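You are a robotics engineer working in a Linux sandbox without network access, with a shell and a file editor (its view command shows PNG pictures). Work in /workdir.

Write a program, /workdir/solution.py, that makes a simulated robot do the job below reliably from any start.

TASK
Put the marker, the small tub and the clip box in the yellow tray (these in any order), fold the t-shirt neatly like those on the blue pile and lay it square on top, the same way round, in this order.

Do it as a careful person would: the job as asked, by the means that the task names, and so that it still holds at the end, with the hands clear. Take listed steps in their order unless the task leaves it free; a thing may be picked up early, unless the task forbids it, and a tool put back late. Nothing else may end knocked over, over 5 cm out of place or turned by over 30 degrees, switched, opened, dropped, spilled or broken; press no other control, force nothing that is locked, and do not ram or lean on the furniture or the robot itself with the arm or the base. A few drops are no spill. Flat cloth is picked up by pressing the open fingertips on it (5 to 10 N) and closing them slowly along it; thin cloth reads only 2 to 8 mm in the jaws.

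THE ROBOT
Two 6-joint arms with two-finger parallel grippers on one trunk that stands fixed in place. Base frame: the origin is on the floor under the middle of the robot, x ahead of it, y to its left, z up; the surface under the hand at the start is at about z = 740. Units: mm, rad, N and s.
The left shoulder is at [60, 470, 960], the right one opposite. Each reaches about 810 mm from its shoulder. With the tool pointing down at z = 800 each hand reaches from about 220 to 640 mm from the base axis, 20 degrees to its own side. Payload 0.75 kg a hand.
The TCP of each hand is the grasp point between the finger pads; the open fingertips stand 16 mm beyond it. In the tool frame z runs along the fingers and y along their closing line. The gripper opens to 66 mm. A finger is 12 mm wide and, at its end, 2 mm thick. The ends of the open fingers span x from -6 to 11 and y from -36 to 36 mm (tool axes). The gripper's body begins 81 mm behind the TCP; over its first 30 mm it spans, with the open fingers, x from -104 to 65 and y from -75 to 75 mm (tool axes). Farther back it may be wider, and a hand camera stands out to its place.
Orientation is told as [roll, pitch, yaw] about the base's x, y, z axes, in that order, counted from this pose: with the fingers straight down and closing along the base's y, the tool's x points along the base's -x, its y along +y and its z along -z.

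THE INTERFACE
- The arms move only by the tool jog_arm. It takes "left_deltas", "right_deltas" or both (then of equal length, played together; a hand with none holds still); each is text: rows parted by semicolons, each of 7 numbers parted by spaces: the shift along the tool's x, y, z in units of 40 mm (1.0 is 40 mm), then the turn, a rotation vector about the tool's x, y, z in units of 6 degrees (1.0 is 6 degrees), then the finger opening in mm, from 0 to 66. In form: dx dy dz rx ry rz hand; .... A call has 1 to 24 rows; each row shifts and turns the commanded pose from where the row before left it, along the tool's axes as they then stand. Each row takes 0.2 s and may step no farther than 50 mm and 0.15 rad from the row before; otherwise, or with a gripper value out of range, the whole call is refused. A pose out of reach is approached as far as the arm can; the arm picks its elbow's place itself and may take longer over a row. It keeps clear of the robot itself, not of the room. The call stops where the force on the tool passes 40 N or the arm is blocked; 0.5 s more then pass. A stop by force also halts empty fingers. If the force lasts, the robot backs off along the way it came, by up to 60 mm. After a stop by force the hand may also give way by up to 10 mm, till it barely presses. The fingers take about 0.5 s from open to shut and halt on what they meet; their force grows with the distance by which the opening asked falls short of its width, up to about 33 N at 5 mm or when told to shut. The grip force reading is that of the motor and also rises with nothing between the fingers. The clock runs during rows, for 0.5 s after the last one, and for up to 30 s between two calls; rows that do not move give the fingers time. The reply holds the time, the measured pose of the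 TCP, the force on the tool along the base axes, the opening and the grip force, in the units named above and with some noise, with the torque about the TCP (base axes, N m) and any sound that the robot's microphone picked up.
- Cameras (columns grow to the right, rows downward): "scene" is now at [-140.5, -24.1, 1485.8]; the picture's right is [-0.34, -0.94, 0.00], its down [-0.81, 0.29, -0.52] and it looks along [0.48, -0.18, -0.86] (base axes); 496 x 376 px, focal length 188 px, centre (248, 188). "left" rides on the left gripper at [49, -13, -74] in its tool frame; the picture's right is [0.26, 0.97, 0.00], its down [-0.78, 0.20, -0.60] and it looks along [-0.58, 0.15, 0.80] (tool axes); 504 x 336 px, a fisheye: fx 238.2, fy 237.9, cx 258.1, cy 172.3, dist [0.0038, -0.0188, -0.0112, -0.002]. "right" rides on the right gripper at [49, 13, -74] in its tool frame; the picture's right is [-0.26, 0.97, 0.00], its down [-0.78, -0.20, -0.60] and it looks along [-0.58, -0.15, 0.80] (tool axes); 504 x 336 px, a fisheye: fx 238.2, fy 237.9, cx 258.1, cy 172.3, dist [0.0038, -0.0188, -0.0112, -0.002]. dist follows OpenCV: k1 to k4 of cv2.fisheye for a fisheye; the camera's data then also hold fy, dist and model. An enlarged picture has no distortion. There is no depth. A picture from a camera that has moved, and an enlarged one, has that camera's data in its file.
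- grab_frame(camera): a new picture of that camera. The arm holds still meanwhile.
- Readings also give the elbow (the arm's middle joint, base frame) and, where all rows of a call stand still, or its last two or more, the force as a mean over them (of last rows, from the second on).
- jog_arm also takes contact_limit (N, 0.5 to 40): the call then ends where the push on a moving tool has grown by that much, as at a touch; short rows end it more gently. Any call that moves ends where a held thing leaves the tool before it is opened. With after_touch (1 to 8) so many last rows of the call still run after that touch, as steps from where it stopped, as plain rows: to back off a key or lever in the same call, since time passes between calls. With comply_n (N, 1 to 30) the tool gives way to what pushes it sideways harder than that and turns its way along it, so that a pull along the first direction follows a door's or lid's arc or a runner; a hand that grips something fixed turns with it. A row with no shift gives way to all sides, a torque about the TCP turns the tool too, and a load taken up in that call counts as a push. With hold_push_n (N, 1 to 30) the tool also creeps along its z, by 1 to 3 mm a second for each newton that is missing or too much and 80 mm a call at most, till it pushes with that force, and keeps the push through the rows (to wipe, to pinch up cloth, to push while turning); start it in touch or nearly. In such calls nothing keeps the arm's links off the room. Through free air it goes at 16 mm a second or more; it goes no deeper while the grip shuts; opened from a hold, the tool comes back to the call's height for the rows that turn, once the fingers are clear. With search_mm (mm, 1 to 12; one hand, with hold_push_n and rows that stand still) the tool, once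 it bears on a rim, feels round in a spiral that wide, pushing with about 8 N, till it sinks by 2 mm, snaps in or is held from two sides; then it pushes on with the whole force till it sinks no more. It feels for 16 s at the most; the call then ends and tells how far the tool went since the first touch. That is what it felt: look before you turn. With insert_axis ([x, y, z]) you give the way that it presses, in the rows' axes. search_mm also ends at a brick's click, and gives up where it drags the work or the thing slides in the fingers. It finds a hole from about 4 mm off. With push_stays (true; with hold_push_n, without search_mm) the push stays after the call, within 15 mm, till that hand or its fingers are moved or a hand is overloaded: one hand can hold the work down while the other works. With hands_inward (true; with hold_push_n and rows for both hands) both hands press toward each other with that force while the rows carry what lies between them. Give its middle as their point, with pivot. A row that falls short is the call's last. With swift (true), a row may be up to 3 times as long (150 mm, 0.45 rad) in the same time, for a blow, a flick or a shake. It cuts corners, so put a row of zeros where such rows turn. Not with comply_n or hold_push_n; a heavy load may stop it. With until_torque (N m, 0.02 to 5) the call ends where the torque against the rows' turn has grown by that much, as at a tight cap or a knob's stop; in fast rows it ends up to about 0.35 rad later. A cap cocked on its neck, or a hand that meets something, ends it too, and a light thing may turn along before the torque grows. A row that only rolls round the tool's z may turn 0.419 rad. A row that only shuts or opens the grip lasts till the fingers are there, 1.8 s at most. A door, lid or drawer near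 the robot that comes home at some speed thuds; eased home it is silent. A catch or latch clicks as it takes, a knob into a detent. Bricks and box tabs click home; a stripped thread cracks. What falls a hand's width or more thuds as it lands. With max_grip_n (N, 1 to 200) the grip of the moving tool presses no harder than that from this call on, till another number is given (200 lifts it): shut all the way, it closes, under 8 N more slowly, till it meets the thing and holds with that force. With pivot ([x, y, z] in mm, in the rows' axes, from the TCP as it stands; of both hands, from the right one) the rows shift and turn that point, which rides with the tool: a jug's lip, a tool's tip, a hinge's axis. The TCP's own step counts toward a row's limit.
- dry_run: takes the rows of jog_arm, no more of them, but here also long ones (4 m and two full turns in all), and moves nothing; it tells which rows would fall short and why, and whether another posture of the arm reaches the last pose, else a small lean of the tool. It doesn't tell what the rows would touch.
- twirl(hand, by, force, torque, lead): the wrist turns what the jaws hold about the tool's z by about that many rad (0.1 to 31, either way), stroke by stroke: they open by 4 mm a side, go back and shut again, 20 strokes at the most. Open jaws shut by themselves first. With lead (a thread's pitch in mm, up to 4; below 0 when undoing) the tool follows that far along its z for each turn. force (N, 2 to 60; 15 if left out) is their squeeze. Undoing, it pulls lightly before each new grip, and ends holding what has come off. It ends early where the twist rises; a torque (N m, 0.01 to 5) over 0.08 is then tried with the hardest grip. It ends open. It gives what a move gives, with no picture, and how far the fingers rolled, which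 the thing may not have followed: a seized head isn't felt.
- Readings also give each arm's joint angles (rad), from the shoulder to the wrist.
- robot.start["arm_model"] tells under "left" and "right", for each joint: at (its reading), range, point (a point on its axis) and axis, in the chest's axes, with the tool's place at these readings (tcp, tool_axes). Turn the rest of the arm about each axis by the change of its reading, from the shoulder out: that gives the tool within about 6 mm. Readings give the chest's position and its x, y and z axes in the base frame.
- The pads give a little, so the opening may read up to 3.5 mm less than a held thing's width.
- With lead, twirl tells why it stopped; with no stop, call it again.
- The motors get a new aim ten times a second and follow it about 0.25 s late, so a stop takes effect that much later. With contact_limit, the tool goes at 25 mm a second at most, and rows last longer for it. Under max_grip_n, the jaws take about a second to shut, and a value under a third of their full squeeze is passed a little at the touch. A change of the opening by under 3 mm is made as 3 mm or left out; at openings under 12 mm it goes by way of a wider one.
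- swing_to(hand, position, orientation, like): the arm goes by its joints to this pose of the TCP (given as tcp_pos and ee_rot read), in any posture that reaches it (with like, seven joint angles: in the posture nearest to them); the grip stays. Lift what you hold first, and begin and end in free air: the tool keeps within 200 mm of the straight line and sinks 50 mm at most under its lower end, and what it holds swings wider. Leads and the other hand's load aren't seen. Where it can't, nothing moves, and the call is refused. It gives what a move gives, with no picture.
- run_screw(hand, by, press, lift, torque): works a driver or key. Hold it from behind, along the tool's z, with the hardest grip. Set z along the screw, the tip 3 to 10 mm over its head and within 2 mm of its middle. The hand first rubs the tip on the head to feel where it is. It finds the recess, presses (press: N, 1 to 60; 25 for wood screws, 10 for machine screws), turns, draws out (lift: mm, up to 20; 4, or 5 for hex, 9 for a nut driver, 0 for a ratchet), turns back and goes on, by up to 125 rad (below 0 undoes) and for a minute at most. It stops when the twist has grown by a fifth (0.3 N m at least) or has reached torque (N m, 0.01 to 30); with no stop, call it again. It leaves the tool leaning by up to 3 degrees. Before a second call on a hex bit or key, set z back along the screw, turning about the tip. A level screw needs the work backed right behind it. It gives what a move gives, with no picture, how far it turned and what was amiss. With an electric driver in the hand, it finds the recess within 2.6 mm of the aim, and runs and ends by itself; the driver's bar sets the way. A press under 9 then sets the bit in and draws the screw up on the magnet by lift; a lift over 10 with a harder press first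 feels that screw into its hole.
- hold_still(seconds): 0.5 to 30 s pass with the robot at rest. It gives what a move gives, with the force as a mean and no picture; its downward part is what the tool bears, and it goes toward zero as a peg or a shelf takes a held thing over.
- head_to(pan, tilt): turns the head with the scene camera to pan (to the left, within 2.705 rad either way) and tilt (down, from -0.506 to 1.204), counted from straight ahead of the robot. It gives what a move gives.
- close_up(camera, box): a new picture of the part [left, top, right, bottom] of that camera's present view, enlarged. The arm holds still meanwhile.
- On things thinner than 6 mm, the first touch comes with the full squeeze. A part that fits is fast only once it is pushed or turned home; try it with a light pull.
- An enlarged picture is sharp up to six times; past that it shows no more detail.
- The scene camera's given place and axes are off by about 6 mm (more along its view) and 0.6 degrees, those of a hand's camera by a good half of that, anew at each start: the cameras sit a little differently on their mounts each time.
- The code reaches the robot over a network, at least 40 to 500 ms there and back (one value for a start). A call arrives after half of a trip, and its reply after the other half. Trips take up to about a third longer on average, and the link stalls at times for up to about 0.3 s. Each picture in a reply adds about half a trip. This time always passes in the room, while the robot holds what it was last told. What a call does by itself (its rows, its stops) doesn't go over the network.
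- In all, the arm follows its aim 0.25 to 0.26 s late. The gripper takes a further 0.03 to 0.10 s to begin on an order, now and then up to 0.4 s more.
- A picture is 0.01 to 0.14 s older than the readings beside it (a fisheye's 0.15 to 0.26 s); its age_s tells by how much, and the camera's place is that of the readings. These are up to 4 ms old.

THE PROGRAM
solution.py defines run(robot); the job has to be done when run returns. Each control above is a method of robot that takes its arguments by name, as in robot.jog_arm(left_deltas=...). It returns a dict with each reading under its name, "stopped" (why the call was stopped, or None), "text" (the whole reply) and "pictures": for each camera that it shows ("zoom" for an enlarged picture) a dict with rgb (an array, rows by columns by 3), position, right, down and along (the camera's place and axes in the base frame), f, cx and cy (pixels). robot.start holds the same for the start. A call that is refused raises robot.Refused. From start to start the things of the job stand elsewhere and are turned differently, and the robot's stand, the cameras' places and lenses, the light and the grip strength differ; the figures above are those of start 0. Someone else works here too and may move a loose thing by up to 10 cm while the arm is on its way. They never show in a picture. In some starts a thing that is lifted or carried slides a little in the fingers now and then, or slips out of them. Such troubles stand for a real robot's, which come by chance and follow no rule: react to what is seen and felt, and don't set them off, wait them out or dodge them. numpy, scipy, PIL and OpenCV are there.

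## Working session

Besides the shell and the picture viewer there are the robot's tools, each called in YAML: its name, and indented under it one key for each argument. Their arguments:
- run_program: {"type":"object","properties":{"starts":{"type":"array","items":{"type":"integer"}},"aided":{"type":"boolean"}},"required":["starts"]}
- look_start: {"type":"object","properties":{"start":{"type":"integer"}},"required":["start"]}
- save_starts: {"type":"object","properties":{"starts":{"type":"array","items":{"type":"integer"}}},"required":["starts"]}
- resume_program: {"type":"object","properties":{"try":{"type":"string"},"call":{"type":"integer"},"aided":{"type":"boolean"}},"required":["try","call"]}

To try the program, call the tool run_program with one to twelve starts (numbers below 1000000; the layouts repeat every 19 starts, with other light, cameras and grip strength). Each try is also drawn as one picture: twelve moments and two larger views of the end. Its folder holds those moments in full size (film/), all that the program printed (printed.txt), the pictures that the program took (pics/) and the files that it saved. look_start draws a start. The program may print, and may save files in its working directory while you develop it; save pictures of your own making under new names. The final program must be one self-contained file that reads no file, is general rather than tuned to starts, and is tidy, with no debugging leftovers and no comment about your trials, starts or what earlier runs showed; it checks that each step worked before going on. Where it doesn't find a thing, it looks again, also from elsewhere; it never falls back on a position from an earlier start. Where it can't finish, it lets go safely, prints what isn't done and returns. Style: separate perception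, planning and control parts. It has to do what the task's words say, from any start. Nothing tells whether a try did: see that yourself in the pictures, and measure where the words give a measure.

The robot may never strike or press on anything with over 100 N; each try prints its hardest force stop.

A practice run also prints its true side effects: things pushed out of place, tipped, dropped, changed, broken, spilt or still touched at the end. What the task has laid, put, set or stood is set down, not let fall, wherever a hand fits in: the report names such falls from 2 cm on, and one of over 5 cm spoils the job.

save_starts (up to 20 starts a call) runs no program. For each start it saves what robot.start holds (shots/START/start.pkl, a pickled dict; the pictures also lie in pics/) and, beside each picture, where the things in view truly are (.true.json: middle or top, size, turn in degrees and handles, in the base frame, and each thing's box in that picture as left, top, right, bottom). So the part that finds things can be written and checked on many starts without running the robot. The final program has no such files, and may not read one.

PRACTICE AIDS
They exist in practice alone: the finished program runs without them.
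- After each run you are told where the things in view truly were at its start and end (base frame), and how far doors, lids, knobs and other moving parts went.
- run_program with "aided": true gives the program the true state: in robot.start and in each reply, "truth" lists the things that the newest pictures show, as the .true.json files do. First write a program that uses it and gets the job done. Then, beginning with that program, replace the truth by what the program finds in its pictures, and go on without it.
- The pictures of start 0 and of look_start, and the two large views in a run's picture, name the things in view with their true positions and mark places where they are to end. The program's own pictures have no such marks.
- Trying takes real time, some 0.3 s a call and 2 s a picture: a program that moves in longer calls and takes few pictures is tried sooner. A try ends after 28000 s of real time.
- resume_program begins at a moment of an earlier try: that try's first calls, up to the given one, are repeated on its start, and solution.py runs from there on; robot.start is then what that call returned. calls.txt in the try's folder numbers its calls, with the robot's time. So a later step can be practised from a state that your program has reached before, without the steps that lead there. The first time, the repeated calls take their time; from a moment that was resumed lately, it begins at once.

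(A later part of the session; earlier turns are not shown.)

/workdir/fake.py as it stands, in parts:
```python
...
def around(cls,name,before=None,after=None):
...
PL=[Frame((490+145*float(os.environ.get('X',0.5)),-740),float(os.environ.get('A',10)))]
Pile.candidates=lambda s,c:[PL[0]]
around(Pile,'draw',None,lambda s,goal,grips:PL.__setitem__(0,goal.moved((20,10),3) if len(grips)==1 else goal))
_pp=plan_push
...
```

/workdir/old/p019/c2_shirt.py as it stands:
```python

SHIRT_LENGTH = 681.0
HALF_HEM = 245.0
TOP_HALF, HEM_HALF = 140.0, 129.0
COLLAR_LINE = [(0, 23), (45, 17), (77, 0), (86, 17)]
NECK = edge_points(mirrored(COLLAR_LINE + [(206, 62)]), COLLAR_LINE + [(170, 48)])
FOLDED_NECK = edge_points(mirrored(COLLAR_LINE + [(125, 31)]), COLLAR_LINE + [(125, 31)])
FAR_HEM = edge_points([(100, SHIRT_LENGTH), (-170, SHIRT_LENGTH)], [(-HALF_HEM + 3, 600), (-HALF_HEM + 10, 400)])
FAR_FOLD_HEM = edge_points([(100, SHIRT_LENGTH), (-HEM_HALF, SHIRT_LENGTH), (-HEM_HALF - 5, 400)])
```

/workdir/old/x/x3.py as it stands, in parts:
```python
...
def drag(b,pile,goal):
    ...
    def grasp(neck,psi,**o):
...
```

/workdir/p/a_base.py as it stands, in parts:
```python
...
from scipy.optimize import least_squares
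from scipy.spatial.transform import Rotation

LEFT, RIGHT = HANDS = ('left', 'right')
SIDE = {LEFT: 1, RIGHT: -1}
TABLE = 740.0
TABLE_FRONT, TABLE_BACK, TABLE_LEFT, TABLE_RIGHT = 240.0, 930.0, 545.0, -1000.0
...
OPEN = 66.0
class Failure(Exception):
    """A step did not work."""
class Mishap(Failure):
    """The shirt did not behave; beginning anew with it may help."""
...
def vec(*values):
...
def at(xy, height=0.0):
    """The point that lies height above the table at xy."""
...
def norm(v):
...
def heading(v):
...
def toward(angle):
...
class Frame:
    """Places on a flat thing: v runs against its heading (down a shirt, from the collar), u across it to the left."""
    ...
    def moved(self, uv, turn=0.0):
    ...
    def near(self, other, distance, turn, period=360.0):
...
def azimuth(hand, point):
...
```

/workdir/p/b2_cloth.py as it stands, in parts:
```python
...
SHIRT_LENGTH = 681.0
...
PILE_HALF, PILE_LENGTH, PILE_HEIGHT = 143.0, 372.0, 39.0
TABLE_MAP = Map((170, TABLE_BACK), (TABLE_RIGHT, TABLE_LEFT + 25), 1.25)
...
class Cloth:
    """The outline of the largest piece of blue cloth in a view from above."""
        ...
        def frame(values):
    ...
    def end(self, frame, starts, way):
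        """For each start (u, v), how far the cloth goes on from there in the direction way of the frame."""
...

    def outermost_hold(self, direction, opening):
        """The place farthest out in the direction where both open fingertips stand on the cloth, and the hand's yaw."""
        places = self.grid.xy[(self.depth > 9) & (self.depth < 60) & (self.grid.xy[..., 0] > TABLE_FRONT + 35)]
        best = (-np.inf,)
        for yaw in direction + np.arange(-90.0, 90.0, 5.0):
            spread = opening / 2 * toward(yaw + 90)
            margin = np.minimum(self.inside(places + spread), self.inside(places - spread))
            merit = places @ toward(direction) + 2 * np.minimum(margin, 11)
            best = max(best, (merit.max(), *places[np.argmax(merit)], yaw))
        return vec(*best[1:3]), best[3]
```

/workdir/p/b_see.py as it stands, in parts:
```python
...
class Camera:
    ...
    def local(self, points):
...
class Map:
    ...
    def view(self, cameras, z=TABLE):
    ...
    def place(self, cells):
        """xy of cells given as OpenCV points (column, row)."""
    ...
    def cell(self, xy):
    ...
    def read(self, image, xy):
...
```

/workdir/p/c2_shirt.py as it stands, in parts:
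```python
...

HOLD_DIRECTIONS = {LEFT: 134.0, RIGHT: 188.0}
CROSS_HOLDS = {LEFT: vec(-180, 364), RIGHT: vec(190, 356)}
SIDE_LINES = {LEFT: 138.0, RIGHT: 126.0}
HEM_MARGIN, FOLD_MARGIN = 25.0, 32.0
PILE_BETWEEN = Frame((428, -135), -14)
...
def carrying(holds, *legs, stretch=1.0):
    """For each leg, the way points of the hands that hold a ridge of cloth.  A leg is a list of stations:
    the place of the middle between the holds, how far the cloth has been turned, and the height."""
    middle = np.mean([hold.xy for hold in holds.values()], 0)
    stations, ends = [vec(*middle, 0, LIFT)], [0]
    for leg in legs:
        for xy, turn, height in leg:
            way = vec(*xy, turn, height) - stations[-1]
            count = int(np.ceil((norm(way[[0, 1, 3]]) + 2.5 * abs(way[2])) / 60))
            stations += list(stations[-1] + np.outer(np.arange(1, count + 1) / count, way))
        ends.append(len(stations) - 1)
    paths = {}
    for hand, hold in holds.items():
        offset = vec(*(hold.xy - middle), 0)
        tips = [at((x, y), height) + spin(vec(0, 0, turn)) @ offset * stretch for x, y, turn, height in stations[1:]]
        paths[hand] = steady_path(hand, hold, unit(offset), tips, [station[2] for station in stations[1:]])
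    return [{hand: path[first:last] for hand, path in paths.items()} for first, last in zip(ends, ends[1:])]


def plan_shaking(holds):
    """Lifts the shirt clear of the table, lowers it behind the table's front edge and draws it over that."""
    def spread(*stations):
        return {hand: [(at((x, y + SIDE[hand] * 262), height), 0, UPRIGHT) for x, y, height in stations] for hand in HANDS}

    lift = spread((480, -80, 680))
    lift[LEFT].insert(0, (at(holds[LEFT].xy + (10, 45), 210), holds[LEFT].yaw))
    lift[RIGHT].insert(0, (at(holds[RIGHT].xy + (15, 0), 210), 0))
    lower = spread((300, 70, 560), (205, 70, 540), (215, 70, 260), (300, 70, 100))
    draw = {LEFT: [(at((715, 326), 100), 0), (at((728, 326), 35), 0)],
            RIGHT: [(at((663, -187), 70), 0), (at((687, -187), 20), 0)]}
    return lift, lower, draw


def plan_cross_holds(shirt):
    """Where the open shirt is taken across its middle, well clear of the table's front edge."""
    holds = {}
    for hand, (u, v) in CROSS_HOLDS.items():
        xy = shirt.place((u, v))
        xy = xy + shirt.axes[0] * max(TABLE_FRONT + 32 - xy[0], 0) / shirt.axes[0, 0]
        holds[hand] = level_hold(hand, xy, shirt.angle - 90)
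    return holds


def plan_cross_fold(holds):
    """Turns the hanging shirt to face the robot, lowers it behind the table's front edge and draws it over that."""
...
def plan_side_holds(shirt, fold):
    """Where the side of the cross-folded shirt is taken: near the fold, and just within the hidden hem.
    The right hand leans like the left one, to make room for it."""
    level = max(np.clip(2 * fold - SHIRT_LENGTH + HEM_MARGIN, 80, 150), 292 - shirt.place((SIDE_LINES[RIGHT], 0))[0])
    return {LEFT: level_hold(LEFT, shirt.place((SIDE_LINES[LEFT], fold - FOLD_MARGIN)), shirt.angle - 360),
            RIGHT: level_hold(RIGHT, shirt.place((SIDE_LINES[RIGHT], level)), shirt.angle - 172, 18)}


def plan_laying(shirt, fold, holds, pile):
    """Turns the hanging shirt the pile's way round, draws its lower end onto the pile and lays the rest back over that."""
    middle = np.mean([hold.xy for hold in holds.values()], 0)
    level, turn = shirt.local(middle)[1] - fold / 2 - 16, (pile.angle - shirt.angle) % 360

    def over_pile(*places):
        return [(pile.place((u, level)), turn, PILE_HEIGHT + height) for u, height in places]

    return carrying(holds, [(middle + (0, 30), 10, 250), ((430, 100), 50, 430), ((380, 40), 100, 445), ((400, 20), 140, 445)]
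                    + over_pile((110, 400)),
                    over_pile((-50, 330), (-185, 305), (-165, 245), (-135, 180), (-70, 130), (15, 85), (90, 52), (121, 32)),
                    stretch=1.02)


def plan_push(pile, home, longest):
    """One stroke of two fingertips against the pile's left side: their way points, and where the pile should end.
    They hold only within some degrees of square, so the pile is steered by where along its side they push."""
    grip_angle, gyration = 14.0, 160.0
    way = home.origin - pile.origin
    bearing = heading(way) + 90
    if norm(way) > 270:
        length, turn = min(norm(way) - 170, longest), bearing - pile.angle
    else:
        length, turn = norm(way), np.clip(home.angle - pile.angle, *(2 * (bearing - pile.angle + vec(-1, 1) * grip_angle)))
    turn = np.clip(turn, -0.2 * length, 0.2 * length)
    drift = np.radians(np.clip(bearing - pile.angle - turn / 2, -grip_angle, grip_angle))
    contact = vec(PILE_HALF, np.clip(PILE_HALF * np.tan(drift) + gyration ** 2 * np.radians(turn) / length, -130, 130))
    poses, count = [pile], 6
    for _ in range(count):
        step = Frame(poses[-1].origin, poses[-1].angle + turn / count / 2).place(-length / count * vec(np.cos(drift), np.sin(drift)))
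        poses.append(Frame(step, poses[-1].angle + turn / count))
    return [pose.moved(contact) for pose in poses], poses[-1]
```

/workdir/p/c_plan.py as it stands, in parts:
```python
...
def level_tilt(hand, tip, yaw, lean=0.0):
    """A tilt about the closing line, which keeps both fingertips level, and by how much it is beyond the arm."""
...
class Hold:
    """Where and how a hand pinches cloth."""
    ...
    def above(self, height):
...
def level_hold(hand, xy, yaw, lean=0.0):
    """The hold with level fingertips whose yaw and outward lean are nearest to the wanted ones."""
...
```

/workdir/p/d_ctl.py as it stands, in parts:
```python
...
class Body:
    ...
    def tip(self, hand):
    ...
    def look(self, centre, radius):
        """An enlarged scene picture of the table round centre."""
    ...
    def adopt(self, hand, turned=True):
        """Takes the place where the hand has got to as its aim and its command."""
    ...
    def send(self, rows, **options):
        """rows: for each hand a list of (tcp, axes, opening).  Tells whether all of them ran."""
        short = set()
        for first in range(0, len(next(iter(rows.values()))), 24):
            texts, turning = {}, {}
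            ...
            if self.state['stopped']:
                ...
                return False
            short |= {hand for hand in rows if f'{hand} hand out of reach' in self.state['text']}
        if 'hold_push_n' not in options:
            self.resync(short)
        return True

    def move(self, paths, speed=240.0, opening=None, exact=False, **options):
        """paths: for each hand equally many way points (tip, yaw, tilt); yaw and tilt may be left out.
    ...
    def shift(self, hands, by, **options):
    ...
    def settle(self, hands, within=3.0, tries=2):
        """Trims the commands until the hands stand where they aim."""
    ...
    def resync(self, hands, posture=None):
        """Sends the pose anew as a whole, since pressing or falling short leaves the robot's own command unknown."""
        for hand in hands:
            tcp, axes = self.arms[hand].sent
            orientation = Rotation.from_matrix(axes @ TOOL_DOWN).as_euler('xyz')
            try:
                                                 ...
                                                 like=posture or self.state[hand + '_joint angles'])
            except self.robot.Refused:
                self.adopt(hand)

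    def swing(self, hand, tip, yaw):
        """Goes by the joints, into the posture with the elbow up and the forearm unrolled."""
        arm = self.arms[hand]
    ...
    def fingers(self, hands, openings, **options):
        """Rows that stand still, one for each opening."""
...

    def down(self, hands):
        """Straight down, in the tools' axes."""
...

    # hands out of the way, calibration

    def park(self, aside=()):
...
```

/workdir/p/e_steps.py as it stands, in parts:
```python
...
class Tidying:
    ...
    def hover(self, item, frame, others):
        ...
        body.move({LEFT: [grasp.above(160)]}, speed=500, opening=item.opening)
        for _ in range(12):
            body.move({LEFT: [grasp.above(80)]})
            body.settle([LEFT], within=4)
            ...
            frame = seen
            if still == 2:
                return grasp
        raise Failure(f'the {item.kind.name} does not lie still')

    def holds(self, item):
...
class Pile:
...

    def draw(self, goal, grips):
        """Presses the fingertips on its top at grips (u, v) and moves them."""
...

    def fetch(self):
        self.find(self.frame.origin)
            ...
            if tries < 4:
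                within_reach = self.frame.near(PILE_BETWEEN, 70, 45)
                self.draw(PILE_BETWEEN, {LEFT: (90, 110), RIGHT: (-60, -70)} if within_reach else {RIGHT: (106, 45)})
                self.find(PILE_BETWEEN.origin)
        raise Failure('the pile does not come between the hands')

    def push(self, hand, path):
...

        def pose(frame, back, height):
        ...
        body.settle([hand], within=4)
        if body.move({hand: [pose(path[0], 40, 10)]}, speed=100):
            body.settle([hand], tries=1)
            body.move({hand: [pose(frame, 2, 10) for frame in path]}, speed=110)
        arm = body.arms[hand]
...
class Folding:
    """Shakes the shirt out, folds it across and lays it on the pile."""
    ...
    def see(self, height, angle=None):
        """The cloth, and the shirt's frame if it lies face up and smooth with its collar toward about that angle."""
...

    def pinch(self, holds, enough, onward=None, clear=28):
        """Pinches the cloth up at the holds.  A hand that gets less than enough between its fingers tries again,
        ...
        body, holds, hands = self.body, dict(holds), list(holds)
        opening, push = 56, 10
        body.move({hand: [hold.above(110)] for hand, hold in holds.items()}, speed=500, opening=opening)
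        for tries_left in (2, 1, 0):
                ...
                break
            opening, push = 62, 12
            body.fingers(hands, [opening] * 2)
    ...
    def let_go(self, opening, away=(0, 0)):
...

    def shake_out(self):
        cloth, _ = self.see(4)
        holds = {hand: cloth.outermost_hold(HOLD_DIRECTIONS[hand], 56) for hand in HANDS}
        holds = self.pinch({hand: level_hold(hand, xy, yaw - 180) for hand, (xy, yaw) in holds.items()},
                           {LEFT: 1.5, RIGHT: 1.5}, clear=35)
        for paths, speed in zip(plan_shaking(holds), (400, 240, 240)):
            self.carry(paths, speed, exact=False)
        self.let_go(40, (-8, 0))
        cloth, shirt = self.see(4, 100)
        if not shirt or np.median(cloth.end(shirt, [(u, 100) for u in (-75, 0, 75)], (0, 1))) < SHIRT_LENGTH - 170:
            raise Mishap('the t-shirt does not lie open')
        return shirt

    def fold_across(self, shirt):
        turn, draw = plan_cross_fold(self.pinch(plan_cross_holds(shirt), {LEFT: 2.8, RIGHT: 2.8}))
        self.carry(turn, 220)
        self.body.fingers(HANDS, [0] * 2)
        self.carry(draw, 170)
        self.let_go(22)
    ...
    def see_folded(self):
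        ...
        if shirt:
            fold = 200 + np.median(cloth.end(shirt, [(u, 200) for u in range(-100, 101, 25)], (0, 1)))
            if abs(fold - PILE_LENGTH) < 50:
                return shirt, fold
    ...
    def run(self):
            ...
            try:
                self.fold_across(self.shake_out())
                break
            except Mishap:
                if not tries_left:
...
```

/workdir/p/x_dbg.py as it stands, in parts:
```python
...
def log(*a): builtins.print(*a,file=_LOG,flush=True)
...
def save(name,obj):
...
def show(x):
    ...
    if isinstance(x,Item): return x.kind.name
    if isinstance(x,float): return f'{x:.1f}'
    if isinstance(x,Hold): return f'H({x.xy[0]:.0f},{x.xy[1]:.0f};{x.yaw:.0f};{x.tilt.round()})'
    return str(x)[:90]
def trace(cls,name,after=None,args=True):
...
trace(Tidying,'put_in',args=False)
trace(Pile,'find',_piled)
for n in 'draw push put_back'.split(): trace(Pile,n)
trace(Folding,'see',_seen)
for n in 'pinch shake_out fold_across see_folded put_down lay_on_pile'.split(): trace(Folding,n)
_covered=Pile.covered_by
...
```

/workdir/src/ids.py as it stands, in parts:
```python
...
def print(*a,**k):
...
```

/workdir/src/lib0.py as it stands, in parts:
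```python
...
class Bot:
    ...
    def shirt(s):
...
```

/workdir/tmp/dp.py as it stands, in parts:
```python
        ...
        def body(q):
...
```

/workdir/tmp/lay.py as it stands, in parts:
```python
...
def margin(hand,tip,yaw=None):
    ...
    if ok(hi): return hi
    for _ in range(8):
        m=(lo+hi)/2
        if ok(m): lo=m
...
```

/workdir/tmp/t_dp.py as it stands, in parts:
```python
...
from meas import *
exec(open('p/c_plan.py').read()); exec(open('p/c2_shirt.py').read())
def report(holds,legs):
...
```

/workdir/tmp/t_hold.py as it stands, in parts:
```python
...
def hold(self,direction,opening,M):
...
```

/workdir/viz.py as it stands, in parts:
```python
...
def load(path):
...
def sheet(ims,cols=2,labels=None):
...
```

```bash
cd /workdir; cp -r p old/p023; cat > tmp/t_hang.py <<'E'
import sys; sys.path.insert(0,'.'); sys.path.insert(0,'tmp')
from t_dp import *
import io,contextlib
def legs(shirt,fold,holds,pile,first,top):
    middle = np.mean([hold.xy for hold in holds.values()], 0)
    level, turn = shirt.local(middle)[1] - fold / 2 - 16, (pile.angle - shirt.angle) % 360
    def over_pile(*places): return [(pile.place((u, level)), turn, PILE_HEIGHT + height) for u, height in places]
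    return carrying(holds,[(middle+first[0][0],*first[0][1:])]+first[1:]+over_pile(top),over_pile((-50, 330), (-185, 305), (-165, 245), (-135, 180), (-70, 130), (15, 85), (90, 52), (121, 32)),stretch=1.02)
P={'low':([((0,30),10,250),((430,100),50,430),((380,40),100,445),((400,20),140,445)],(110,400)),
'high':([((0,40),15,300),((420,120),55,500),((380,70),100,530),((390,30),140,540)],(100,500)),
'mid':([((0,30),10,250),((430,100),50,430),((380,40),100,445),((400,20),140,470)],(110,470)),
'mid2':([((0,30),10,250),((430,100),50,440),((380,40),100,460),((400,20),140,500)],(90,490)),
}
for sh,fold in ((Frame((212,232),182),378),(Frame((198,259),177),388),(Frame((216,214),181.7),377)):
  h=plan_side_holds(sh,fold); print(h)
  for k,(f,t) in P.items():
    o=io.StringIO()
    with contextlib.redirect_stdout(o): report(h,legs(sh,fold,h,Frame((428,-142),-14),f,t))
    L=[l for l in o.getvalue().split('\n') if l.startswith('gap')]
    gap=[int(l.split()[1]) for l in L]; pit=np.array([[int(x) for x in re.findall(r'pitch +(-?\d+)',l)] for l in L]); pen=np.array([[int(x) for x in re.findall(r'pen +(-?\d+)',l)] for l in L])
    print(k,'gap',min(gap),np.argmin(gap),'pitch',pit.min(0),pit.max(0),'pen',pen.max(0))
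    if len(sys.argv)>1 and k==sys.argv[1] and fold==378: print(o.getvalue())
E
python3 tmp/t_hang.py mid2
```

```text
{'left': Hold(xy=array([562.60535669, 106.15929173]), yaw=-178, tilt=array([16.48994865,  0.5758417 ])), 'right': Hold(xy=array([316.33641929, 109.56670547]), yaw=10, tilt=array([25.35879964,  4.47144057]))}
low gap 28 34 pitch [-24  -9] [ 0 29] pen [0 0]
high gap 28 37 pitch [-44 -24] [ 0 24] pen [0 0]
mid gap 28 35 pitch [-29  -9] [ 0 24] pen [0 0]
mid2 gap 28 35 pitch [-34  -9] [ 0 34] pen [0 0]
{'left': Hold(xy=array([562.60535669, 106.15929173]), yaw=-178, tilt=array([16.48994865,  0.5758417 ])), 'right': Hold(xy=array([316.33641929, 109.56670547]), yaw=10, tilt=array([25.35879964,  4.47144057]))}
gap  48 [565 119 844] yaw -175 tilt   [16  1] pitch   0 D576 j5  69 pen  0 | [314 112 844] yaw   12 tilt   [25  6] pitch   0 D589 j5  72 pen  0
gap  40 [565 132 892] yaw -173 tilt   [16  2] pitch   0 D579 j5  75 pen  0 | [314 114 892] yaw   13 tilt   [25 11] pitch   0 D580 j5  68 pen  0
gap  31 [564 145 941] yaw -170 tilt   [16  3] pitch   0 D587 j5  82 pen  0 | [315 116 941] yaw   16 tilt   [24 12] pitch   0 D591 j5  75 pen  0
gap  46 [563 158 990] yaw -167 tilt   [17 -1] pitch   0 D586 j5  84 pen  0 | [315 118 990] yaw   17 tilt   [23 18] pitch   0 D592 j5  74 pen  0
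gap  68 [ 558  167 1028] yaw -158 tilt   [18 -4] pitch   0 D584 j5  85 pen  0 | [ 318   93 1028] yaw   25 tilt   [20 21] pitch   0 D580 j5  72 pen  0
gap  68 [ 549  176 1066] yaw -149 tilt   [21 -5] pitch   0 D582 j5  85 pen  0 | [ 322   69 1066] yaw   34 tilt   [19 19] pitch   0 D588 j5  81 pen  0
gap  69 [ 539  184 1104] yaw -141 tilt   [24 -6] pitch   0 D580 j5  85 pen  0 | [ 329   46 1104] yaw   42 tilt   [16 22] pitch   0 D590 j5  84 pen  0
gap  81 [ 526  190 1142] yaw -132 tilt   [28 -6] pitch   0 D579 j5  85 pen  0 | [ 337   25 1142] yaw   52 tilt   [20 24] pitch  -4 D588 j5  84 pen  0
gap  93 [ 512  195 1180] yaw -123 tilt   [33 -5] pitch   0 D581 j5  87 pen  0 | [ 348    5 1180] yaw   62 tilt   [23 27] pitch  -9 D586 j5  83 pen  0
gap  85 [ 477  196 1185] yaw -112 tilt   [31 -3] pitch  -5 D575 j5  90 pen  0 | [ 358  -26 1185] yaw   75 tilt   [18 25] pitch  -4 D591 j5  90 pen  0
gap  90 [ 439  191 1190] yaw -101 tilt   [25  0] pitch -10 D584 j5 102 pen  0 | [ 371  -51 1190] yaw   89 tilt   [17 27] pitch  -4 D582 j5  87 pen  0
gap  88 [ 400  180 1195] yaw  -90 tilt   [19  0] pitch -14 D591 j5 111 pen  0 | [ 385  -70 1195] yaw  102 tilt   [15 25] pitch   0 D590 j5  94 pen  0
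gap 104 [ 360  164 1200] yaw  -78 tilt   [10 -7] pitch -24 D591 j5 114 pen  0 | [ 400  -84 1200] yaw  116 tilt   [19 29] pitch   0 D573 j5  83 pen  0
gap 110 [ 339  149 1213] yaw  -64 tilt [  2 -19] pitch -34 D587 j5 111 pen  0 | [ 435  -83 1213] yaw  130 tilt   [23 33] pitch   5 D581 j5  80 pen  0
gap 115 [ 320  128 1227] yaw  -48 tilt [ -5 -27] pitch -34 D588 j5 110 pen  0 | [ 467  -75 1227] yaw  143 tilt   [26 40] pitch  10 D585 j5  74 pen  0
gap 123 [ 305  102 1240] yaw  -35 tilt [-19 -37] pitch -24 D592 j5 110 pen  0 | [ 495  -62 1240] yaw  155 tilt   [27 49] pitch  14 D588 j5  67 pen  0
gap 133 [ 305   65 1250] yaw  -28 tilt [-27 -49] pitch -19 D582 j5  99 pen  0 | [ 516  -71 1250] yaw  160 tilt   [27 54] pitch  19 D590 j5  65 pen  0
gap 117 [ 308   26 1259] yaw  -22 tilt [-27 -54] pitch -14 D591 j5  94 pen  0 | [ 536  -80 1259] yaw  161 tilt   [33 57] pitch  29 D585 j5  58 pen  0
gap 120 [ 312  -14 1269] yaw  -15 tilt [-21 -62] pitch -14 D587 j5  81 pen  0 | [ 553  -87 1269] yaw  165 tilt   [32 63] pitch  34 D588 j5  57 pen  0
-
gap 106 [ 304  -48 1229] yaw  -18 tilt [-27 -60] pitch  -9 D588 j5  80 pen  0 | [ 544 -121 1229] yaw  169 tilt   [23 56] pitch  29 D585 j5  69 pen  0
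gap 102 [ 295  -82 1189] yaw  -18 tilt [-27 -60] pitch  -9 D581 j5  74 pen  0 | [ 536 -155 1189] yaw  173 tilt   [14 48] pitch  24 D585 j5  80 pen  0
gap  97 [ 287 -116 1149] yaw  -18 tilt [-27 -60] pitch  -9 D578 j5  69 pen  0 | [ 527 -188 1149] yaw  175 tilt   [ 6 40] pitch  19 D586 j5  91 pen  0
gap  99 [ 278 -150 1109] yaw  -18 tilt [-28 -65] pitch  -9 D570 j5  61 pen  0 | [ 519 -222 1109] yaw  176 tilt   [-2 32] pitch  15 D586 j5 100 pen  0
gap  92 [ 267 -194 1101] yaw  -19 tilt [-30 -70] pitch  -9 D586 j5  57 pen  0 | [ 508 -266 1101] yaw  175 tilt   [-4 22] pitch  15 D587 j5 108 pen  0
gap 102 [ 256 -237 1092] yaw  -15 tilt [-27 -81] pitch -14 D586 j5  46 pen  0 | [ 497 -310 1092] yaw  174 tilt   [-7 13] pitch  15 D586 j5 113 pen  0
gap 123 [ 246 -281 1084] yaw   -5 tilt [-13 -90] pitch -24 D591 j5  30 pen  0 | [ 486 -353 1084] yaw  174 tilt   [-8  8] pitch  15 D573 j5 113 pen  0
gap 108 [ 248 -271 1054] yaw  -10 tilt [-20 -84] pitch -19 D592 j5  37 pen  0 | [ 488 -344 1054] yaw  174 tilt [-15   5] pitch  10 D580 j5 117 pen  0
gap 105 [ 250 -261 1024] yaw  -11 tilt [-17 -74] pitch -19 D590 j5  39 pen  0 | [ 491 -334 1024] yaw  174 tilt [-19   6] pitch   5 D580 j5 117 pen  0
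gap  89 [ 254 -247  992] yaw  -15 tilt [-22 -67] pitch -14 D592 j5  46 pen  0 | [ 494 -319  992] yaw  174 tilt [-19   6] pitch   5 D572 j5 111 pen  0
gap  83 [ 258 -232  959] yaw  -15 tilt [-21 -62] pitch -14 D583 j5  46 pen  0 | [ 498 -305  959] yaw  174 tilt [-19   6] pitch   5 D566 j5 106 pen  0
gap  66 [ 265 -201  934] yaw  -17 tilt [-23 -51] pitch  -9 D587 j5  57 pen  0 | [ 506 -273  934] yaw  174 tilt [-19   6] pitch   5 D574 j5 105 pen  0
gap  59 [ 273 -169  909] yaw  -19 tilt [-27 -44] pitch  -5 D585 j5  64 pen  0 | [ 514 -242  909] yaw  175 tilt [-18  10] pitch   5 D574 j5  99 pen  0
gap  53 [ 284 -128  886] yaw  -20 tilt [-29 -33] pitch   0 D588 j5  75 pen  0 | [ 524 -201  886] yaw  176 tilt [-17  15] pitch   5 D581 j5  95 pen  0
gap  53 [294 -87 864] yaw  -19 tilt [-27 -28] pitch   0 D568 j5  72 pen  0 | [ 534 -159  864] yaw  177 tilt [-15  20] pitch   5 D590 j5  92 pen  0
gap  41 [303 -50 848] yaw  -18 tilt [-25 -24] pitch   0 D552 j5  72 pen  0 | [ 543 -123  848] yaw  176 tilt   [-9 23] pitch  10 D585 j5  81 pen  0
gap  28 [312 -14 831] yaw  -17 tilt [-24 -19] pitch   0 D537 j5  71 pen  0 | [553 -87 831] yaw  176 tilt   [-3 27] pitch  15 D582 j5  70 pen  0
gap  30 [320  16 811] yaw  -17 tilt [-24 -19] pitch   0 D518 j5  67 pen  0 | [560 -57 811] yaw  176 tilt   [-2 32] pitch  15 D589 j5  66 pen  0
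-

{'left': Hold(xy=array([546.28975241, 102.55752378]), yaw=-183, tilt=array([11.23458227, -0.58877951])), 'right': Hold(xy=array([311.24121368, 126.89236387]), yaw=20, tilt=array([25.13677761,  9.14903883]))}
low gap -8 35 pitch [-24  -9] [ 0 44] pen [0 0]
high gap -8 38 pitch [-39 -24] [ 0 44] pen [0 0]
mid gap -8 36 pitch [-24  -9] [ 0 44] pen [0 0]
mid2 gap -8 36 pitch [-34  -9] [ 0 44] pen [0 0]
{'left': Hold(xy=array([564.94209342,  86.29559351]), yaw=-178.3, tilt=array([23.48965671,  0.69715674])), 'right': Hold(xy=array([317.69481305,  90.96274955]), yaw=9.699999999999989, tilt=array([17.74266244,  3.03280883]))}
low gap 10 35 pitch [-34 -14] [ 0 24] pen [0 0]
high gap 10 38 pitch [-49 -29] [ 0 29] pen [0 0]
mid gap 10 36 pitch [-34 -14] [ 0 24] pen [0 0]
mid2 gap 10 36 pitch [-39 -14] [ 0 24] pen [0 0]
```

```bash
cd /workdir; python3 - <<'E'
import re
def sub(f,a,b):
    s=open(f).read(); assert s.count(a)==1,(f,a,s.count(a)); open(f,'w').write(s.replace(a,b))
D='p/d_ctl.py'; E='p/e_steps.py'; C='p/c2_shirt.py'; B='p/b2_cloth.py'
sub(D,'''        short = set()
        for first''','''        for first''')
sub(D,'''            short |= {hand for hand in rows if f'{hand} hand out of reach' in self.state['text']}
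        if 'hold_push_n' not in options:
            self.resync(short)
        return True
''','''            short = [hand for hand in rows if f'{hand} hand out of reach' in self.state['text']]
            if 'hold_push_n' not in options and not self.resync(short):
                for hand in rows:
                    self.adopt(hand)
                return False
        return True
''')
sub(D,'''        """Sends the pose anew as a whole, since pressing or falling short leaves the robot's own command unknown."""
        for hand in hands:''','''        """Sends the pose anew as a whole, since pressing or falling short leaves the robot's own command unknown.
        Tells whether the robot took it."""
        taken = True
        for hand in hands:''')
sub(D,'''            except self.robot.Refused:
                self.adopt(hand)
''','''            except self.robot.Refused:
                self.adopt(hand)
                taken = False
        return taken
''')
sub(E,'''        for _ in range(12):
            body.move({LEFT: [grasp.above(80)]})''','''        for _ in range(8):
            body.move({LEFT: [grasp.above(80)]})''')
sub(E,'''            if still == 2:
                return grasp
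        raise Failure(f'the {item.kind.name} does not lie still')
''','''            if still == 2:
                break
        return grasp
''')
sub(B,'''    def outermost_hold(''','''    def lower_edge(self, shirt):
        """The straight line that gives v along the cloth's lower edge for each u of the shirt's frame."""
        across = np.arange(-140.0, 141.0, 20.0)
        return np.poly1d(theilslopes(200 + self.end(shirt, [(u, 200) for u in across], (0, 1)), across, method='joint')[:2])

    def outermost_hold(''')
sub('p/a_base.py','''from scipy.spatial.transform import Rotation
''','''from scipy.spatial.transform import Rotation
from scipy.stats import theilslopes
''')
sub(C,'''HOLD_DIRECTIONS = {LEFT: 134.0, RIGHT: 188.0}
CROSS_HOLDS = {LEFT: vec(-180, 364), RIGHT: vec(190, 356)}''','''HEAP_DIRECTIONS = {LEFT: 134.0, RIGHT: 188.0}
CROSS_HOLDS = {LEFT: vec(-180, 374), RIGHT: vec(190, 359)}''')
sub(C,'HEM_MARGIN, FOLD_MARGIN = 25.0, 32.0','HEM_MARGIN, FOLD_MARGIN = 30.0, 32.0')
sub(C,'''def plan_shaking(holds):''','''def plan_shaking_holds(cloth, shirt):
    """A sleeve and the corner of the hem on the same side: the heap's tips, or the far ones of a shirt that lies open."""
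    holds = {}
    for hand in HANDS:
        xy, yaw = cloth.outermost_hold(shirt.angle - 90 + 30 * SIDE[hand] if shirt else HEAP_DIRECTIONS[hand], 56)
        holds[hand] = level_hold(hand, xy, yaw if shirt else yaw - 180)
    return holds


def plan_shaking(holds):''')
sub(C,'''def plan_cross_holds(shirt):
    """Where the open shirt is taken across its middle, well clear of the table's front edge."""
    holds = {}
    for hand, (u, v) in CROSS_HOLDS.items():
        xy = shirt.place((u, v))
''','''def plan_cross_holds(shirt, hem):
    """Where the open shirt is taken across its middle, well clear of the table's front edge.
    What it lacks of its length is mostly taken up by wrinkles below the sleeves."""
    holds = {}
    for hand, (u, v) in CROSS_HOLDS.items():
        xy = shirt.place((u, v - 0.9 * (SHIRT_LENGTH - hem(u))))
''')
sub(C,'''    return {LEFT: level_hold(LEFT, shirt.place((SIDE_LINES[LEFT], fold - FOLD_MARGIN)), shirt.angle - 360),
            RIGHT: level_hold(RIGHT, shirt.place((SIDE_LINES[RIGHT], level)), shirt.angle - 172, 18)}''','''    left = level_hold(LEFT, shirt.place((SIDE_LINES[LEFT], fold - FOLD_MARGIN)), shirt.angle - 360)
    lean = np.clip(norm(left.tilt) - 3, 18, 27)
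    return {LEFT: left, RIGHT: level_hold(RIGHT, shirt.place((SIDE_LINES[RIGHT], level)), shirt.angle - 172, lean)}''')
sub(C,'''((380, 40), 100, 445), ((400, 20), 140, 445)]
                    + over_pile((110, 400)),''','''((380, 40), 100, 445), ((400, 20), 140, 470)]
                    + over_pile((110, 470)),''')
s=open(C).read(); i=s.index('def plan_push')
open(C,'w').write(s[:i]+'''def plan_push(pile, home, longest):
    """One stroke of two fingertips against the pile's left side: their way points, and where the pile should end.
    The pile moves square to that side, and is steered by where along it they push."""
    gyration, last_stroke, count = 160.0, 180.0, 6
    way = home.origin - pile.origin
    distance, bearing = norm(way), heading(way) + 90
    if distance > last_stroke + 70:
        length, final = min(distance - last_stroke, longest), np.clip(bearing, home.angle - 12, home.angle + 12)
        goal = bearing - np.average([pile.angle - bearing, final - bearing], weights=[length, distance - length])
    else:
        length, goal = distance, np.clip(2 * bearing - pile.angle, home.angle - 19, home.angle + 19)
    turn = np.clip(goal - pile.angle, -0.2 * length, 0.2 * length)
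    poses = [pile]
    for _ in range(count):
        poses.append(poses[-1].moved((0, 0), turn / count / 2).moved((-length / count, 0), turn / count / 2))
    return [pose.moved((PILE_HALF, gyration ** 2 * np.radians(turn) / length)) for pose in poses], poses[-1]
''')
sub(E,'''body.move({hand: [pose(path[0], 40, 10)]}, speed=100)''','''body.move({hand: [pose(path[0], 40, 12)]}, speed=100)''')
sub(E,'''[pose(frame, 2, 10) for frame in path]''','''[pose(frame, 0, 13) for frame in path]''')
sub(E,'''    def pinch(self, holds, enough, onward=None, clear=28):''','''    def pinch(self, holds, enough, onward=None, clear=28, opening=56):''')
sub(E,'''        opening, push = 56, 10
''','''        push = 10
''')
sub(E,'''opening, push = 62, 12''','''opening, push = max(opening, 62), 12''')
s=open(E).read(); i=s.index('    def shake_out(self):'); j=s.index('        self.carry(turn, 220)')
open(E,'w').write(s[:i]+'''    def shake_out(self):
        holds = self.pinch(plan_shaking_holds(*self.see(4, 100)), {LEFT: 1.5, RIGHT: 1.5}, clear=35)
        for paths, speed in zip(plan_shaking(holds), (400, 240, 240)):
            self.carry(paths, speed, exact=False)
        self.let_go(40, (-8, 0))

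    def see_open(self, lack):
        """The frame of the open shirt and the line of its hem, if wrinkles take up no more than lack of its length."""
        cloth, shirt = self.see(4, 100)
        if shirt:
            hem = cloth.lower_edge(shirt)
            if all(abs(hem(u) - SHIRT_LENGTH) < lack for u, _ in CROSS_HOLDS.values()):
                return shirt, hem
        raise Mishap('the t-shirt does not lie open and smooth')

    def fold_across(self, shirt, hem):
        turn, draw = plan_cross_fold(self.pinch(plan_cross_holds(shirt, hem), {LEFT: 2.8, RIGHT: 2.8}))
'''+s[j:])
sub(E,'''            fold = 200 + np.median(cloth.end(shirt, [(u, 200) for u in range(-100, 101, 25)], (0, 1)))
''','''            fold = cloth.lower_edge(shirt)(0)
''')
sub(E,'''                self.fold_across(self.shake_out())
''','''                self.shake_out()
                self.fold_across(*self.see_open(45 if tries_left else 80))
''')
X='p/x_dbg.py'
sub(X,"'pinch shake_out fold_across","'pinch shake_out see_open fold_across")
sub(X,"    if isinstance(x,float): return f'{x:.1f}'","    if isinstance(x,float): return f'{x:.1f}'\n    if isinstance(x,np.poly1d): return 'hem'+str(x(vec(-180,0,190)).round())")
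E
cat > p/x_var.py <<'E'
V={}
def variant(st):
    V.update(high=st%2,opening=(56,64)[st//2%2],again=st%3==0 and st<9); log('VARIANT',st,V)
def plan_laying(shirt, fold, holds, pile):
    middle = np.mean([hold.xy for hold in holds.values()], 0)
    level, turn = shirt.local(middle)[1] - fold / 2 - 16, (pile.angle - shirt.angle) % 360
    def over_pile(*places): return [(pile.place((u, level)), turn, PILE_HEIGHT + height) for u, height in places]
    if V['high']: first=[(middle + (0, 30), 10, 250), ((425, 110), 50, 470), ((380, 55), 100, 500), ((395, 25), 140, 520)]+over_pile((100, 500))
    else: first=[(middle + (0, 30), 10, 250), ((430, 100), 50, 430), ((380, 40), 100, 445), ((400, 20), 140, 470)]+over_pile((110, 470))
    return carrying(holds, first, over_pile((-50, 330), (-185, 305),(-165, 245), (-135, 180), (-70, 130), (15, 85), (90, 52), (121, 32)), stretch=1.02)
_pinch=Folding.pinch
def pinch(s,holds,enough,onward=None,**k):
    if onward: k['opening']=V['opening']
    return _pinch(s,holds,enough,onward,**k)
Folding.pinch=pinch
_carry=Folding.carry
def carry(s,paths,speed,**k):
    _carry(s,paths,speed,**k)
    if speed==200:
        b=s.body; b.look(at(np.mean([b.tip(x) for x in HANDS],0),230),380); save('phang',LOOKS[-1]['cam']['rgb'])
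Folding.carry=carry
_open=Folding.see_open
def see_open(s,lack):
    o=_open(s,lack)
    if V.pop('again',0): raise Mishap('again')
    return o
Folding.see_open=see_open
E
./mk.sh a_base.py b_see.py b1_things.py b2_cloth.py c_plan.py c1_things.py c2_shirt.py d_ctl.py e_steps.py x_dbg.py x_var.py; python3 mock.py 7 2>&1 | tail -30; grep "!!\|^=> see\|VARIANT\|pinch" tmp/mock/log.txt | cut -c1-200
```

```text
push (F(428,-135;-14.0), F(562,-740;10.0), 135.0) -> F(427,-269;13.0) contact [143.  89.]
push (F(427,-269;13.0), F(562,-740;10.0), 1000) -> F(510,-568;18.0) contact [143.   7.]
push (F(510,-568;18.0), F(562,-740;10.0), 1000) -> F(562,-740;16.1) contact [143.  -5.]
7 ok 249
VARIANT 7 {'high': 1, 'opening': 64, 'again': False}
=> see (<sol.Cloth object at 0x7ff117b9dbe0>, None)
## Folding.pinch ({left:H(409,-22;-41;[ 6. -5.]), right:H(316,-419;-22;[-9.  4.])}, {left:1.5, right:1.5}, None) call 110 t 84.19999999999999 real 1
=> pinch {left:H(409,-22;-41;[ 6. -5.]), right:H(316,-419;-22;[-9.  4.])}
=> see (<sol.Cloth object at 0x7ff117b0b890>, F(359,424;102.5))
=> see_open (F(359,424;102.5), hem[677. 665. 653.])
## Folding.pinch ({left:H(615,101;8;[37.  5.]), right:H(272,63;13;[0. 0.])}, {left:2.8, right:2.8}, None) call 126 t 108.59999999999998 real 1
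=> pinch {left:H(615,101;8;[37.  5.]), right:H(272,63;13;[0. 0.])}
=> see (<sol.Cloth object at 0x7ff117b0b890>, F(222,243;175.5))
=> see_folded (F(222,243;175.5), 386.0)
=> see (<sol.Cloth object at 0x7ff117b5f490>, F(222,243;175.5))
=> see_folded (F(222,243;175.5), 386.0)
## Folding.pinch ({left:H(564,77;-184;[23. -2.]), right:H(332,107;14;[23.  6.])}, {left:2.6, right:5.0}, {right:[17.9 -1.4]}) call 171 t 165.69999999999996 real 2
=> pinch {left:H(564,77;-184;[23. -2.]), right:H(332,107;14;[23.  6.])}
```

```bash
cd /workdir; cat > tmp/t_again.py <<'E'
import sys; sys.path.insert(0,'.')
from meas import *
exec(open('p/c_plan.py').read()); exec(open('p/c2_shirt.py').read())
def ascam(l):
    c=object.__new__(Camera); c.__dict__.update(l['cam']); return c
A=[];la=[]
for d in sorted(glob.glob('runs/023*')):
    s=re.findall(r'start(\d+)',d)[0]
    T=open(d+'/log.txt').read()
    m=re.findall(r'=> shake_out F\((-?\d+),(-?\d+);([-\d.]+)\)',T)
    if not m: continue
    x,y,a=map(float,m[0]); fr=Frame((x,y),a)
    L=pickle.load(open(sorted(glob.glob(d+'/m*_see.pkl'))[1],'rb'))
    rgb=TABLE_MAP.view([ascam(l) for l in L],744)
    cl=Cloth(TABLE_MAP,rgb,TABLE_MAP.xy[...,1]<-450)
    try: H=plan_shaking_holds(cl,fr)
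    except Failure as e: print(s,e); continue
    hem=cl.lower_edge(fr); C=plan_cross_holds(fr,hem)
    print(s,[(h.xy.round(),round(h.yaw),h.tilt.round()) for h in H.values()],hem(vec(-180,190)).round())
    im=rgb[:,:,::-1].copy()
    for h in [*H.values(),*C.values()]:
        for k in(-28,28): cv2.circle(im,tuple(TABLE_MAP.cell(h.xy+k*toward(h.yaw+90)).astype(int).tolist()),5,(0,0,255),-1)
    A.append(cv2.resize(im[80:600,:720],None,fx=.65,fy=.65)); la.append(s)
cv2.imwrite('tmp/a.png',sheet(A,4,la))
E
python3 tmp/t_again.py
```

```text
10 a place on the cloth is out of reach
11 [(array([728., 324.]), 21, array([35., 13.])), (array([ 702., -184.]), 6, array([38.,  4.]))] [670. 663.]
12 a place on the cloth is out of reach
16 a place on the cloth is out of reach
2 a place on the cloth is out of reach
3 [(array([760., 324.]), -11, array([39., -8.])), (array([ 709., -179.]), 14, array([38.,  9.]))] [662. 644.]
4 a place on the cloth is out of reach
6 a place on the cloth is out of reach
7 a place on the cloth is out of reach
9 a place on the cloth is out of reach
```

View /workdir/tmp/a.png

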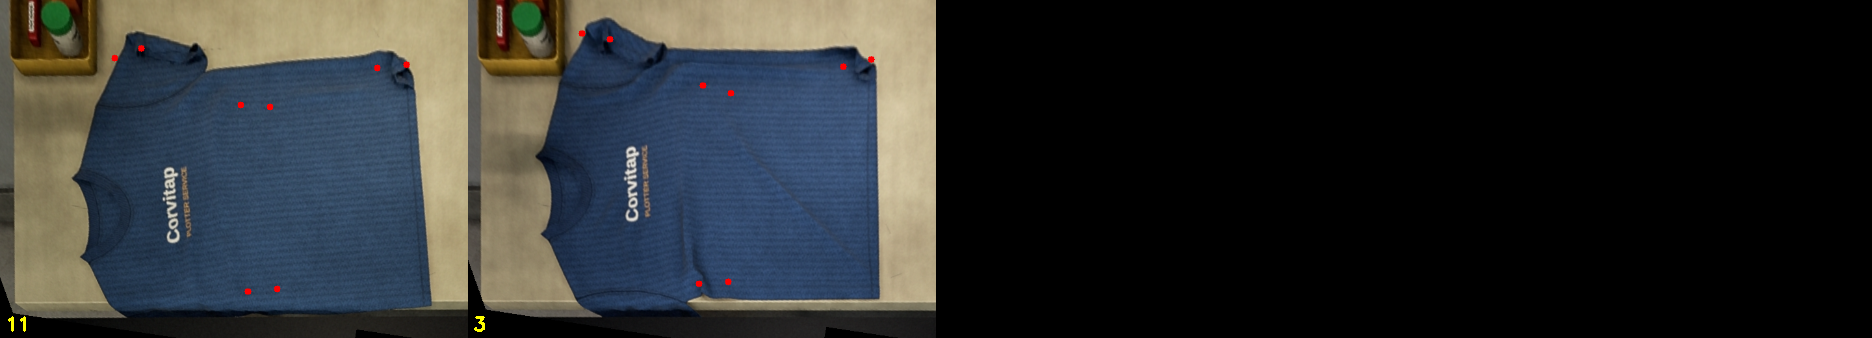

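```bash
cd /workdir; cat > tmp/ed.py <<'E'
def sub(f,a,b):
    s=open(f).read(); assert s.count(a)==1,(f,a,s.count(a)); open(f,'w').write(s.replace(a,b))
def between(f,a,b,new):
    s=open(f).read(); assert s.count(a)==1,(f,a); i=s.index(a); j=s.index(b,i) if b else len(s); open(f,'w').write(s[:i]+new+s[j:])
A='p/a_base.py'; S='p/b_see.py'; B1='p/b1_things.py'; B='p/b2_cloth.py'; P='p/c_plan.py'; C1='p/c1_things.py'; C='p/c2_shirt.py'; D='p/d_ctl.py'; E='p/e_steps.py'; X='p/x_dbg.py'
E
python3 - <<'E'
exec(open('tmp/ed.py').read())
between(C,'def plan_shaking_holds','def plan_shaking(holds)','''def plan_shaking_holds(cloth):
    """The two tips of the heap."""
    tips = {hand: cloth.outermost_hold(direction, 56) for hand, direction in HEAP_DIRECTIONS.items()}
    return {hand: level_hold(hand, xy, yaw - 180) for hand, (xy, yaw) in tips.items()}


''')
sub(C,'def plan_cross_holds(','''def plan_smoothing(shirt, hem, u):
    """Along the line at u, the left hand keeps the shoulder in place while the right one draws the hem to its full length."""
    starts = {LEFT: level_hold(LEFT, shirt.place((u, 110)), shirt.angle - 90),
              RIGHT: level_hold(RIGHT, shirt.place((u, hem(u) - 55)), shirt.angle - 90)}
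    return starts, {**starts, RIGHT: replace(starts[RIGHT], xy=shirt.place((u, SHIRT_LENGTH - 55)))}


def plan_cross_holds(''')
sub(C,'def plan_push(','''def plan_drawing(pile, goal, grips):
    """Where the hands press on the pile's top, at the grips (u, v), and where they take it."""
    starts, ends = {}, {}
    for hand, grip in grips.items():
        xy = pile.place(grip)
        yaw = azimuth(hand, xy) if len(grips) > 1 else 20
        starts[hand] = Hold(xy, yaw, level_tilt(hand, at(xy, PILE_HEIGHT), yaw)[0])
        ends[hand] = replace(starts[hand], xy=goal.place(grip), yaw=yaw + goal.angle - pile.angle)
    return starts, ends


def plan_push(''')
sub(D,'''    # hands out of the way, calibration
''','''    def drag(self, starts, ends, height, opening):
        """Presses the fingertips on what lies at that height at the starts, and draws it to the ends."""
        hands = list(starts)
        self.move({hand: [hold.above(height + 130)] for hand, hold in starts.items()}, speed=500, opening=opening)
        self.move({hand: [hold.above(height + 26)] for hand, hold in starts.items()})
        self.settle(hands)
        self.move({hand: [hold.above(height - 1)] for hand, hold in starts.items()}, speed=100)
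        self.fingers(hands, [opening] * 4, hold_push_n=8, insert_axis=self.down(hands))
        if all(abs(self.tip(hand)[2] - TABLE - height) < 14 for hand in hands):
            self.move({hand: [(at(hold.xy, self.arms[hand].tip[2] - TABLE), hold.yaw)] for hand, hold in ends.items()},
                      speed=120, hold_push_n=8, insert_axis=self.down(hands))
        for hand in hands:
            self.adopt(hand, turned=False)
        self.shift(hands, vec(0, 0, 120))
        self.resync(hands)

    # hands out of the way, calibration
''')
between(E,'    def draw(self, goal, grips):','    def fetch(self):','')
sub(E,'''                within_reach = self.frame.near(PILE_BETWEEN, 70, 45)
                self.draw(PILE_BETWEEN, {LEFT: (90, 110), RIGHT: (-60, -70)} if within_reach else {RIGHT: (106, 45)})
''','''                both = self.frame.near(PILE_BETWEEN, 70, 45)
                grips = {LEFT: (90, 110), RIGHT: (-60, -70)} if both else {RIGHT: (106, 45)}
                self.body.drag(*plan_drawing(self.frame, PILE_BETWEEN, grips), PILE_HEIGHT, 20 if both else OPEN)
''')
sub(E,'plan_shaking_holds(*self.see(4, 100))','plan_shaking_holds(self.see(4)[0])')
between(E,'    def see_open(','    def fold_across(','''    def smooth(self):
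        """Draws the wrinkles out of the open shirt; gives its frame and the line of its hem."""
        for tries_left in (2, 1, 0):
            cloth, shirt = self.see(4, 100)
            if not shirt:
                break
            hem = cloth.lower_edge(shirt)
            shorter_side = min(SMOOTHING_LINES, key=hem)
            lack = SHIRT_LENGTH - hem(shorter_side)
            if -25 < lack < (SMOOTH if tries_left else 70):
                return shirt, hem
            if not tries_left or not 0 < lack < 130:
                break
            self.body.drag(*plan_smoothing(shirt, hem, shorter_side), 4, 50)
        raise Mishap('the t-shirt does not lie open and smooth')

''')
sub(E,'self.fold_across(*self.see_open(45 if tries_left else 80))','self.fold_across(*self.smooth())')
sub(C,'CROSS_HOLDS = ','SMOOTHING_LINES, SMOOTH = (-160.0, 130.0), 18.0\nCROSS_HOLDS = ')
sub(X,"see_open","smooth"); sub(X,"'draw push put_back'","'push put_back'"); sub(X,"trace(Pile,'find',_piled)","trace(Pile,'find',_piled); trace(Body,'drag')")
between('p/x_var.py','_open=Folding.see_open',None,'')
sub('p/x_var.py',",again=st%3==0 and st<9","")
sub('fake.py',"around(Pile,'draw',None,lambda s,goal,grips:PL.__setitem__(0,goal.moved((20,10),3) if len(grips)==1 else goal))","around(Body,'drag',None,lambda s,a,b,h,o:h>20 and PL.__setitem__(0,PILE_BETWEEN.moved((20,10),3) if len(a)==1 else PILE_BETWEEN))")
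E
./mk.sh a_base.py b_see.py b1_things.py b2_cloth.py c_plan.py c1_things.py c2_shirt.py d_ctl.py e_steps.py x_dbg.py x_var.py; python3 mock.py 7 2>&1 | tail -30; grep "!!\|^=> sm\|VARIANT\|## Body.drag" tmp/mock/log.txt | cut -c1-250
```

```text
push (F(428,-135;-14.0), F(562,-740;10.0), 135.0) -> F(427,-269;13.0) contact [143.  89.]
push (F(427,-269;13.0), F(562,-740;10.0), 1000) -> F(510,-568;18.0) contact [143.   7.]
push (F(510,-568;18.0), F(562,-740;10.0), 1000) -> F(562,-740;16.1) contact [143.  -5.]
7 ok 267
VARIANT 7 {'high': 1, 'opening': 64}
## Body.drag ({left:H(256,289;13;[-13.  -3.]), right:H(362,-191;13;[0. 0.])}, {left:H(256,289;13;[-13.  -3.]), right:H(368,-215;13;[0. 0.])}, 4, 50) call 126 t 108.59999999999998 real 1
## Body.drag ({left:H(256,289;13;[-13.  -3.]), right:H(362,-191;13;[0. 0.])}, {left:H(256,289;13;[-13.  -3.]), right:H(368,-215;13;[0. 0.])}, 4, 50) call 137 t 117.69999999999996 real 2
=> smooth (F(359,424;102.5), hem[677. 665. 653.])
## Body.drag ({right:H(500,-643;20;[0. 0.])}, {right:H(410,-21;-4;[0. 0.])}, 39.0, 66.0) call 169 t 157.1999999999999 real 2
## Body.drag ({left:H(332,-4;-60;[ 0. -0.]), right:H(480,-185;34;[0. 0.])}, {left:H(343,-21;-63;[ 0. -0.]), right:H(481,-210;31;[0. 0.])}, 39.0, 20) call 180 t 173.29999999999993 real 2
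```

```bash
cd /workdir; python3 - <<'E'
exec(open('tmp/ed.py').read())
between(C,'def plan_smoothing(','def plan_cross_fold(','''def open_hold(hand, shirt, u, v):
    """A hold on the open shirt, moved across it until it is well clear of the table's front edge."""
    xy = shirt.place((u, v))
    xy = xy + shirt.axes[0] * max(TABLE_FRONT + 32 - xy[0], 0) / shirt.axes[0, 0]
    return level_hold(hand, xy, shirt.angle - 90)


def plan_smoothing(shirt, hem, u):
    """Along the line at u, the left hand keeps the shoulder in place while the right one draws the hem to its full length."""
    shoulder = open_hold(LEFT, shirt, u, 110)
    return [{LEFT: shoulder, RIGHT: open_hold(RIGHT, shirt, u, length - 55)} for length in (hem(u), SHIRT_LENGTH)]


def plan_cross_holds(shirt, hem):
    """Where the open shirt is taken across its middle.  What it lacks of its length lies in wrinkles below the sleeves."""
    return {hand: open_hold(hand, shirt, u, v - 0.9 * (SHIRT_LENGTH - hem(u))) for hand, (u, v) in CROSS_HOLDS.items()}


''')
E
./mk.sh a_base.py b_see.py b1_things.py b2_cloth.py c_plan.py c1_things.py c2_shirt.py d_ctl.py e_steps.py x_dbg.py x_var.py; python3 mock.py 7 2>&1 | tail -3
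```

```text
push (F(427,-269;13.0), F(562,-740;10.0), 1000) -> F(510,-568;18.0) contact [143.   7.]
push (F(510,-568;18.0), F(562,-740;10.0), 1000) -> F(562,-740;16.1) contact [143.  -5.]
7 ok 267
```

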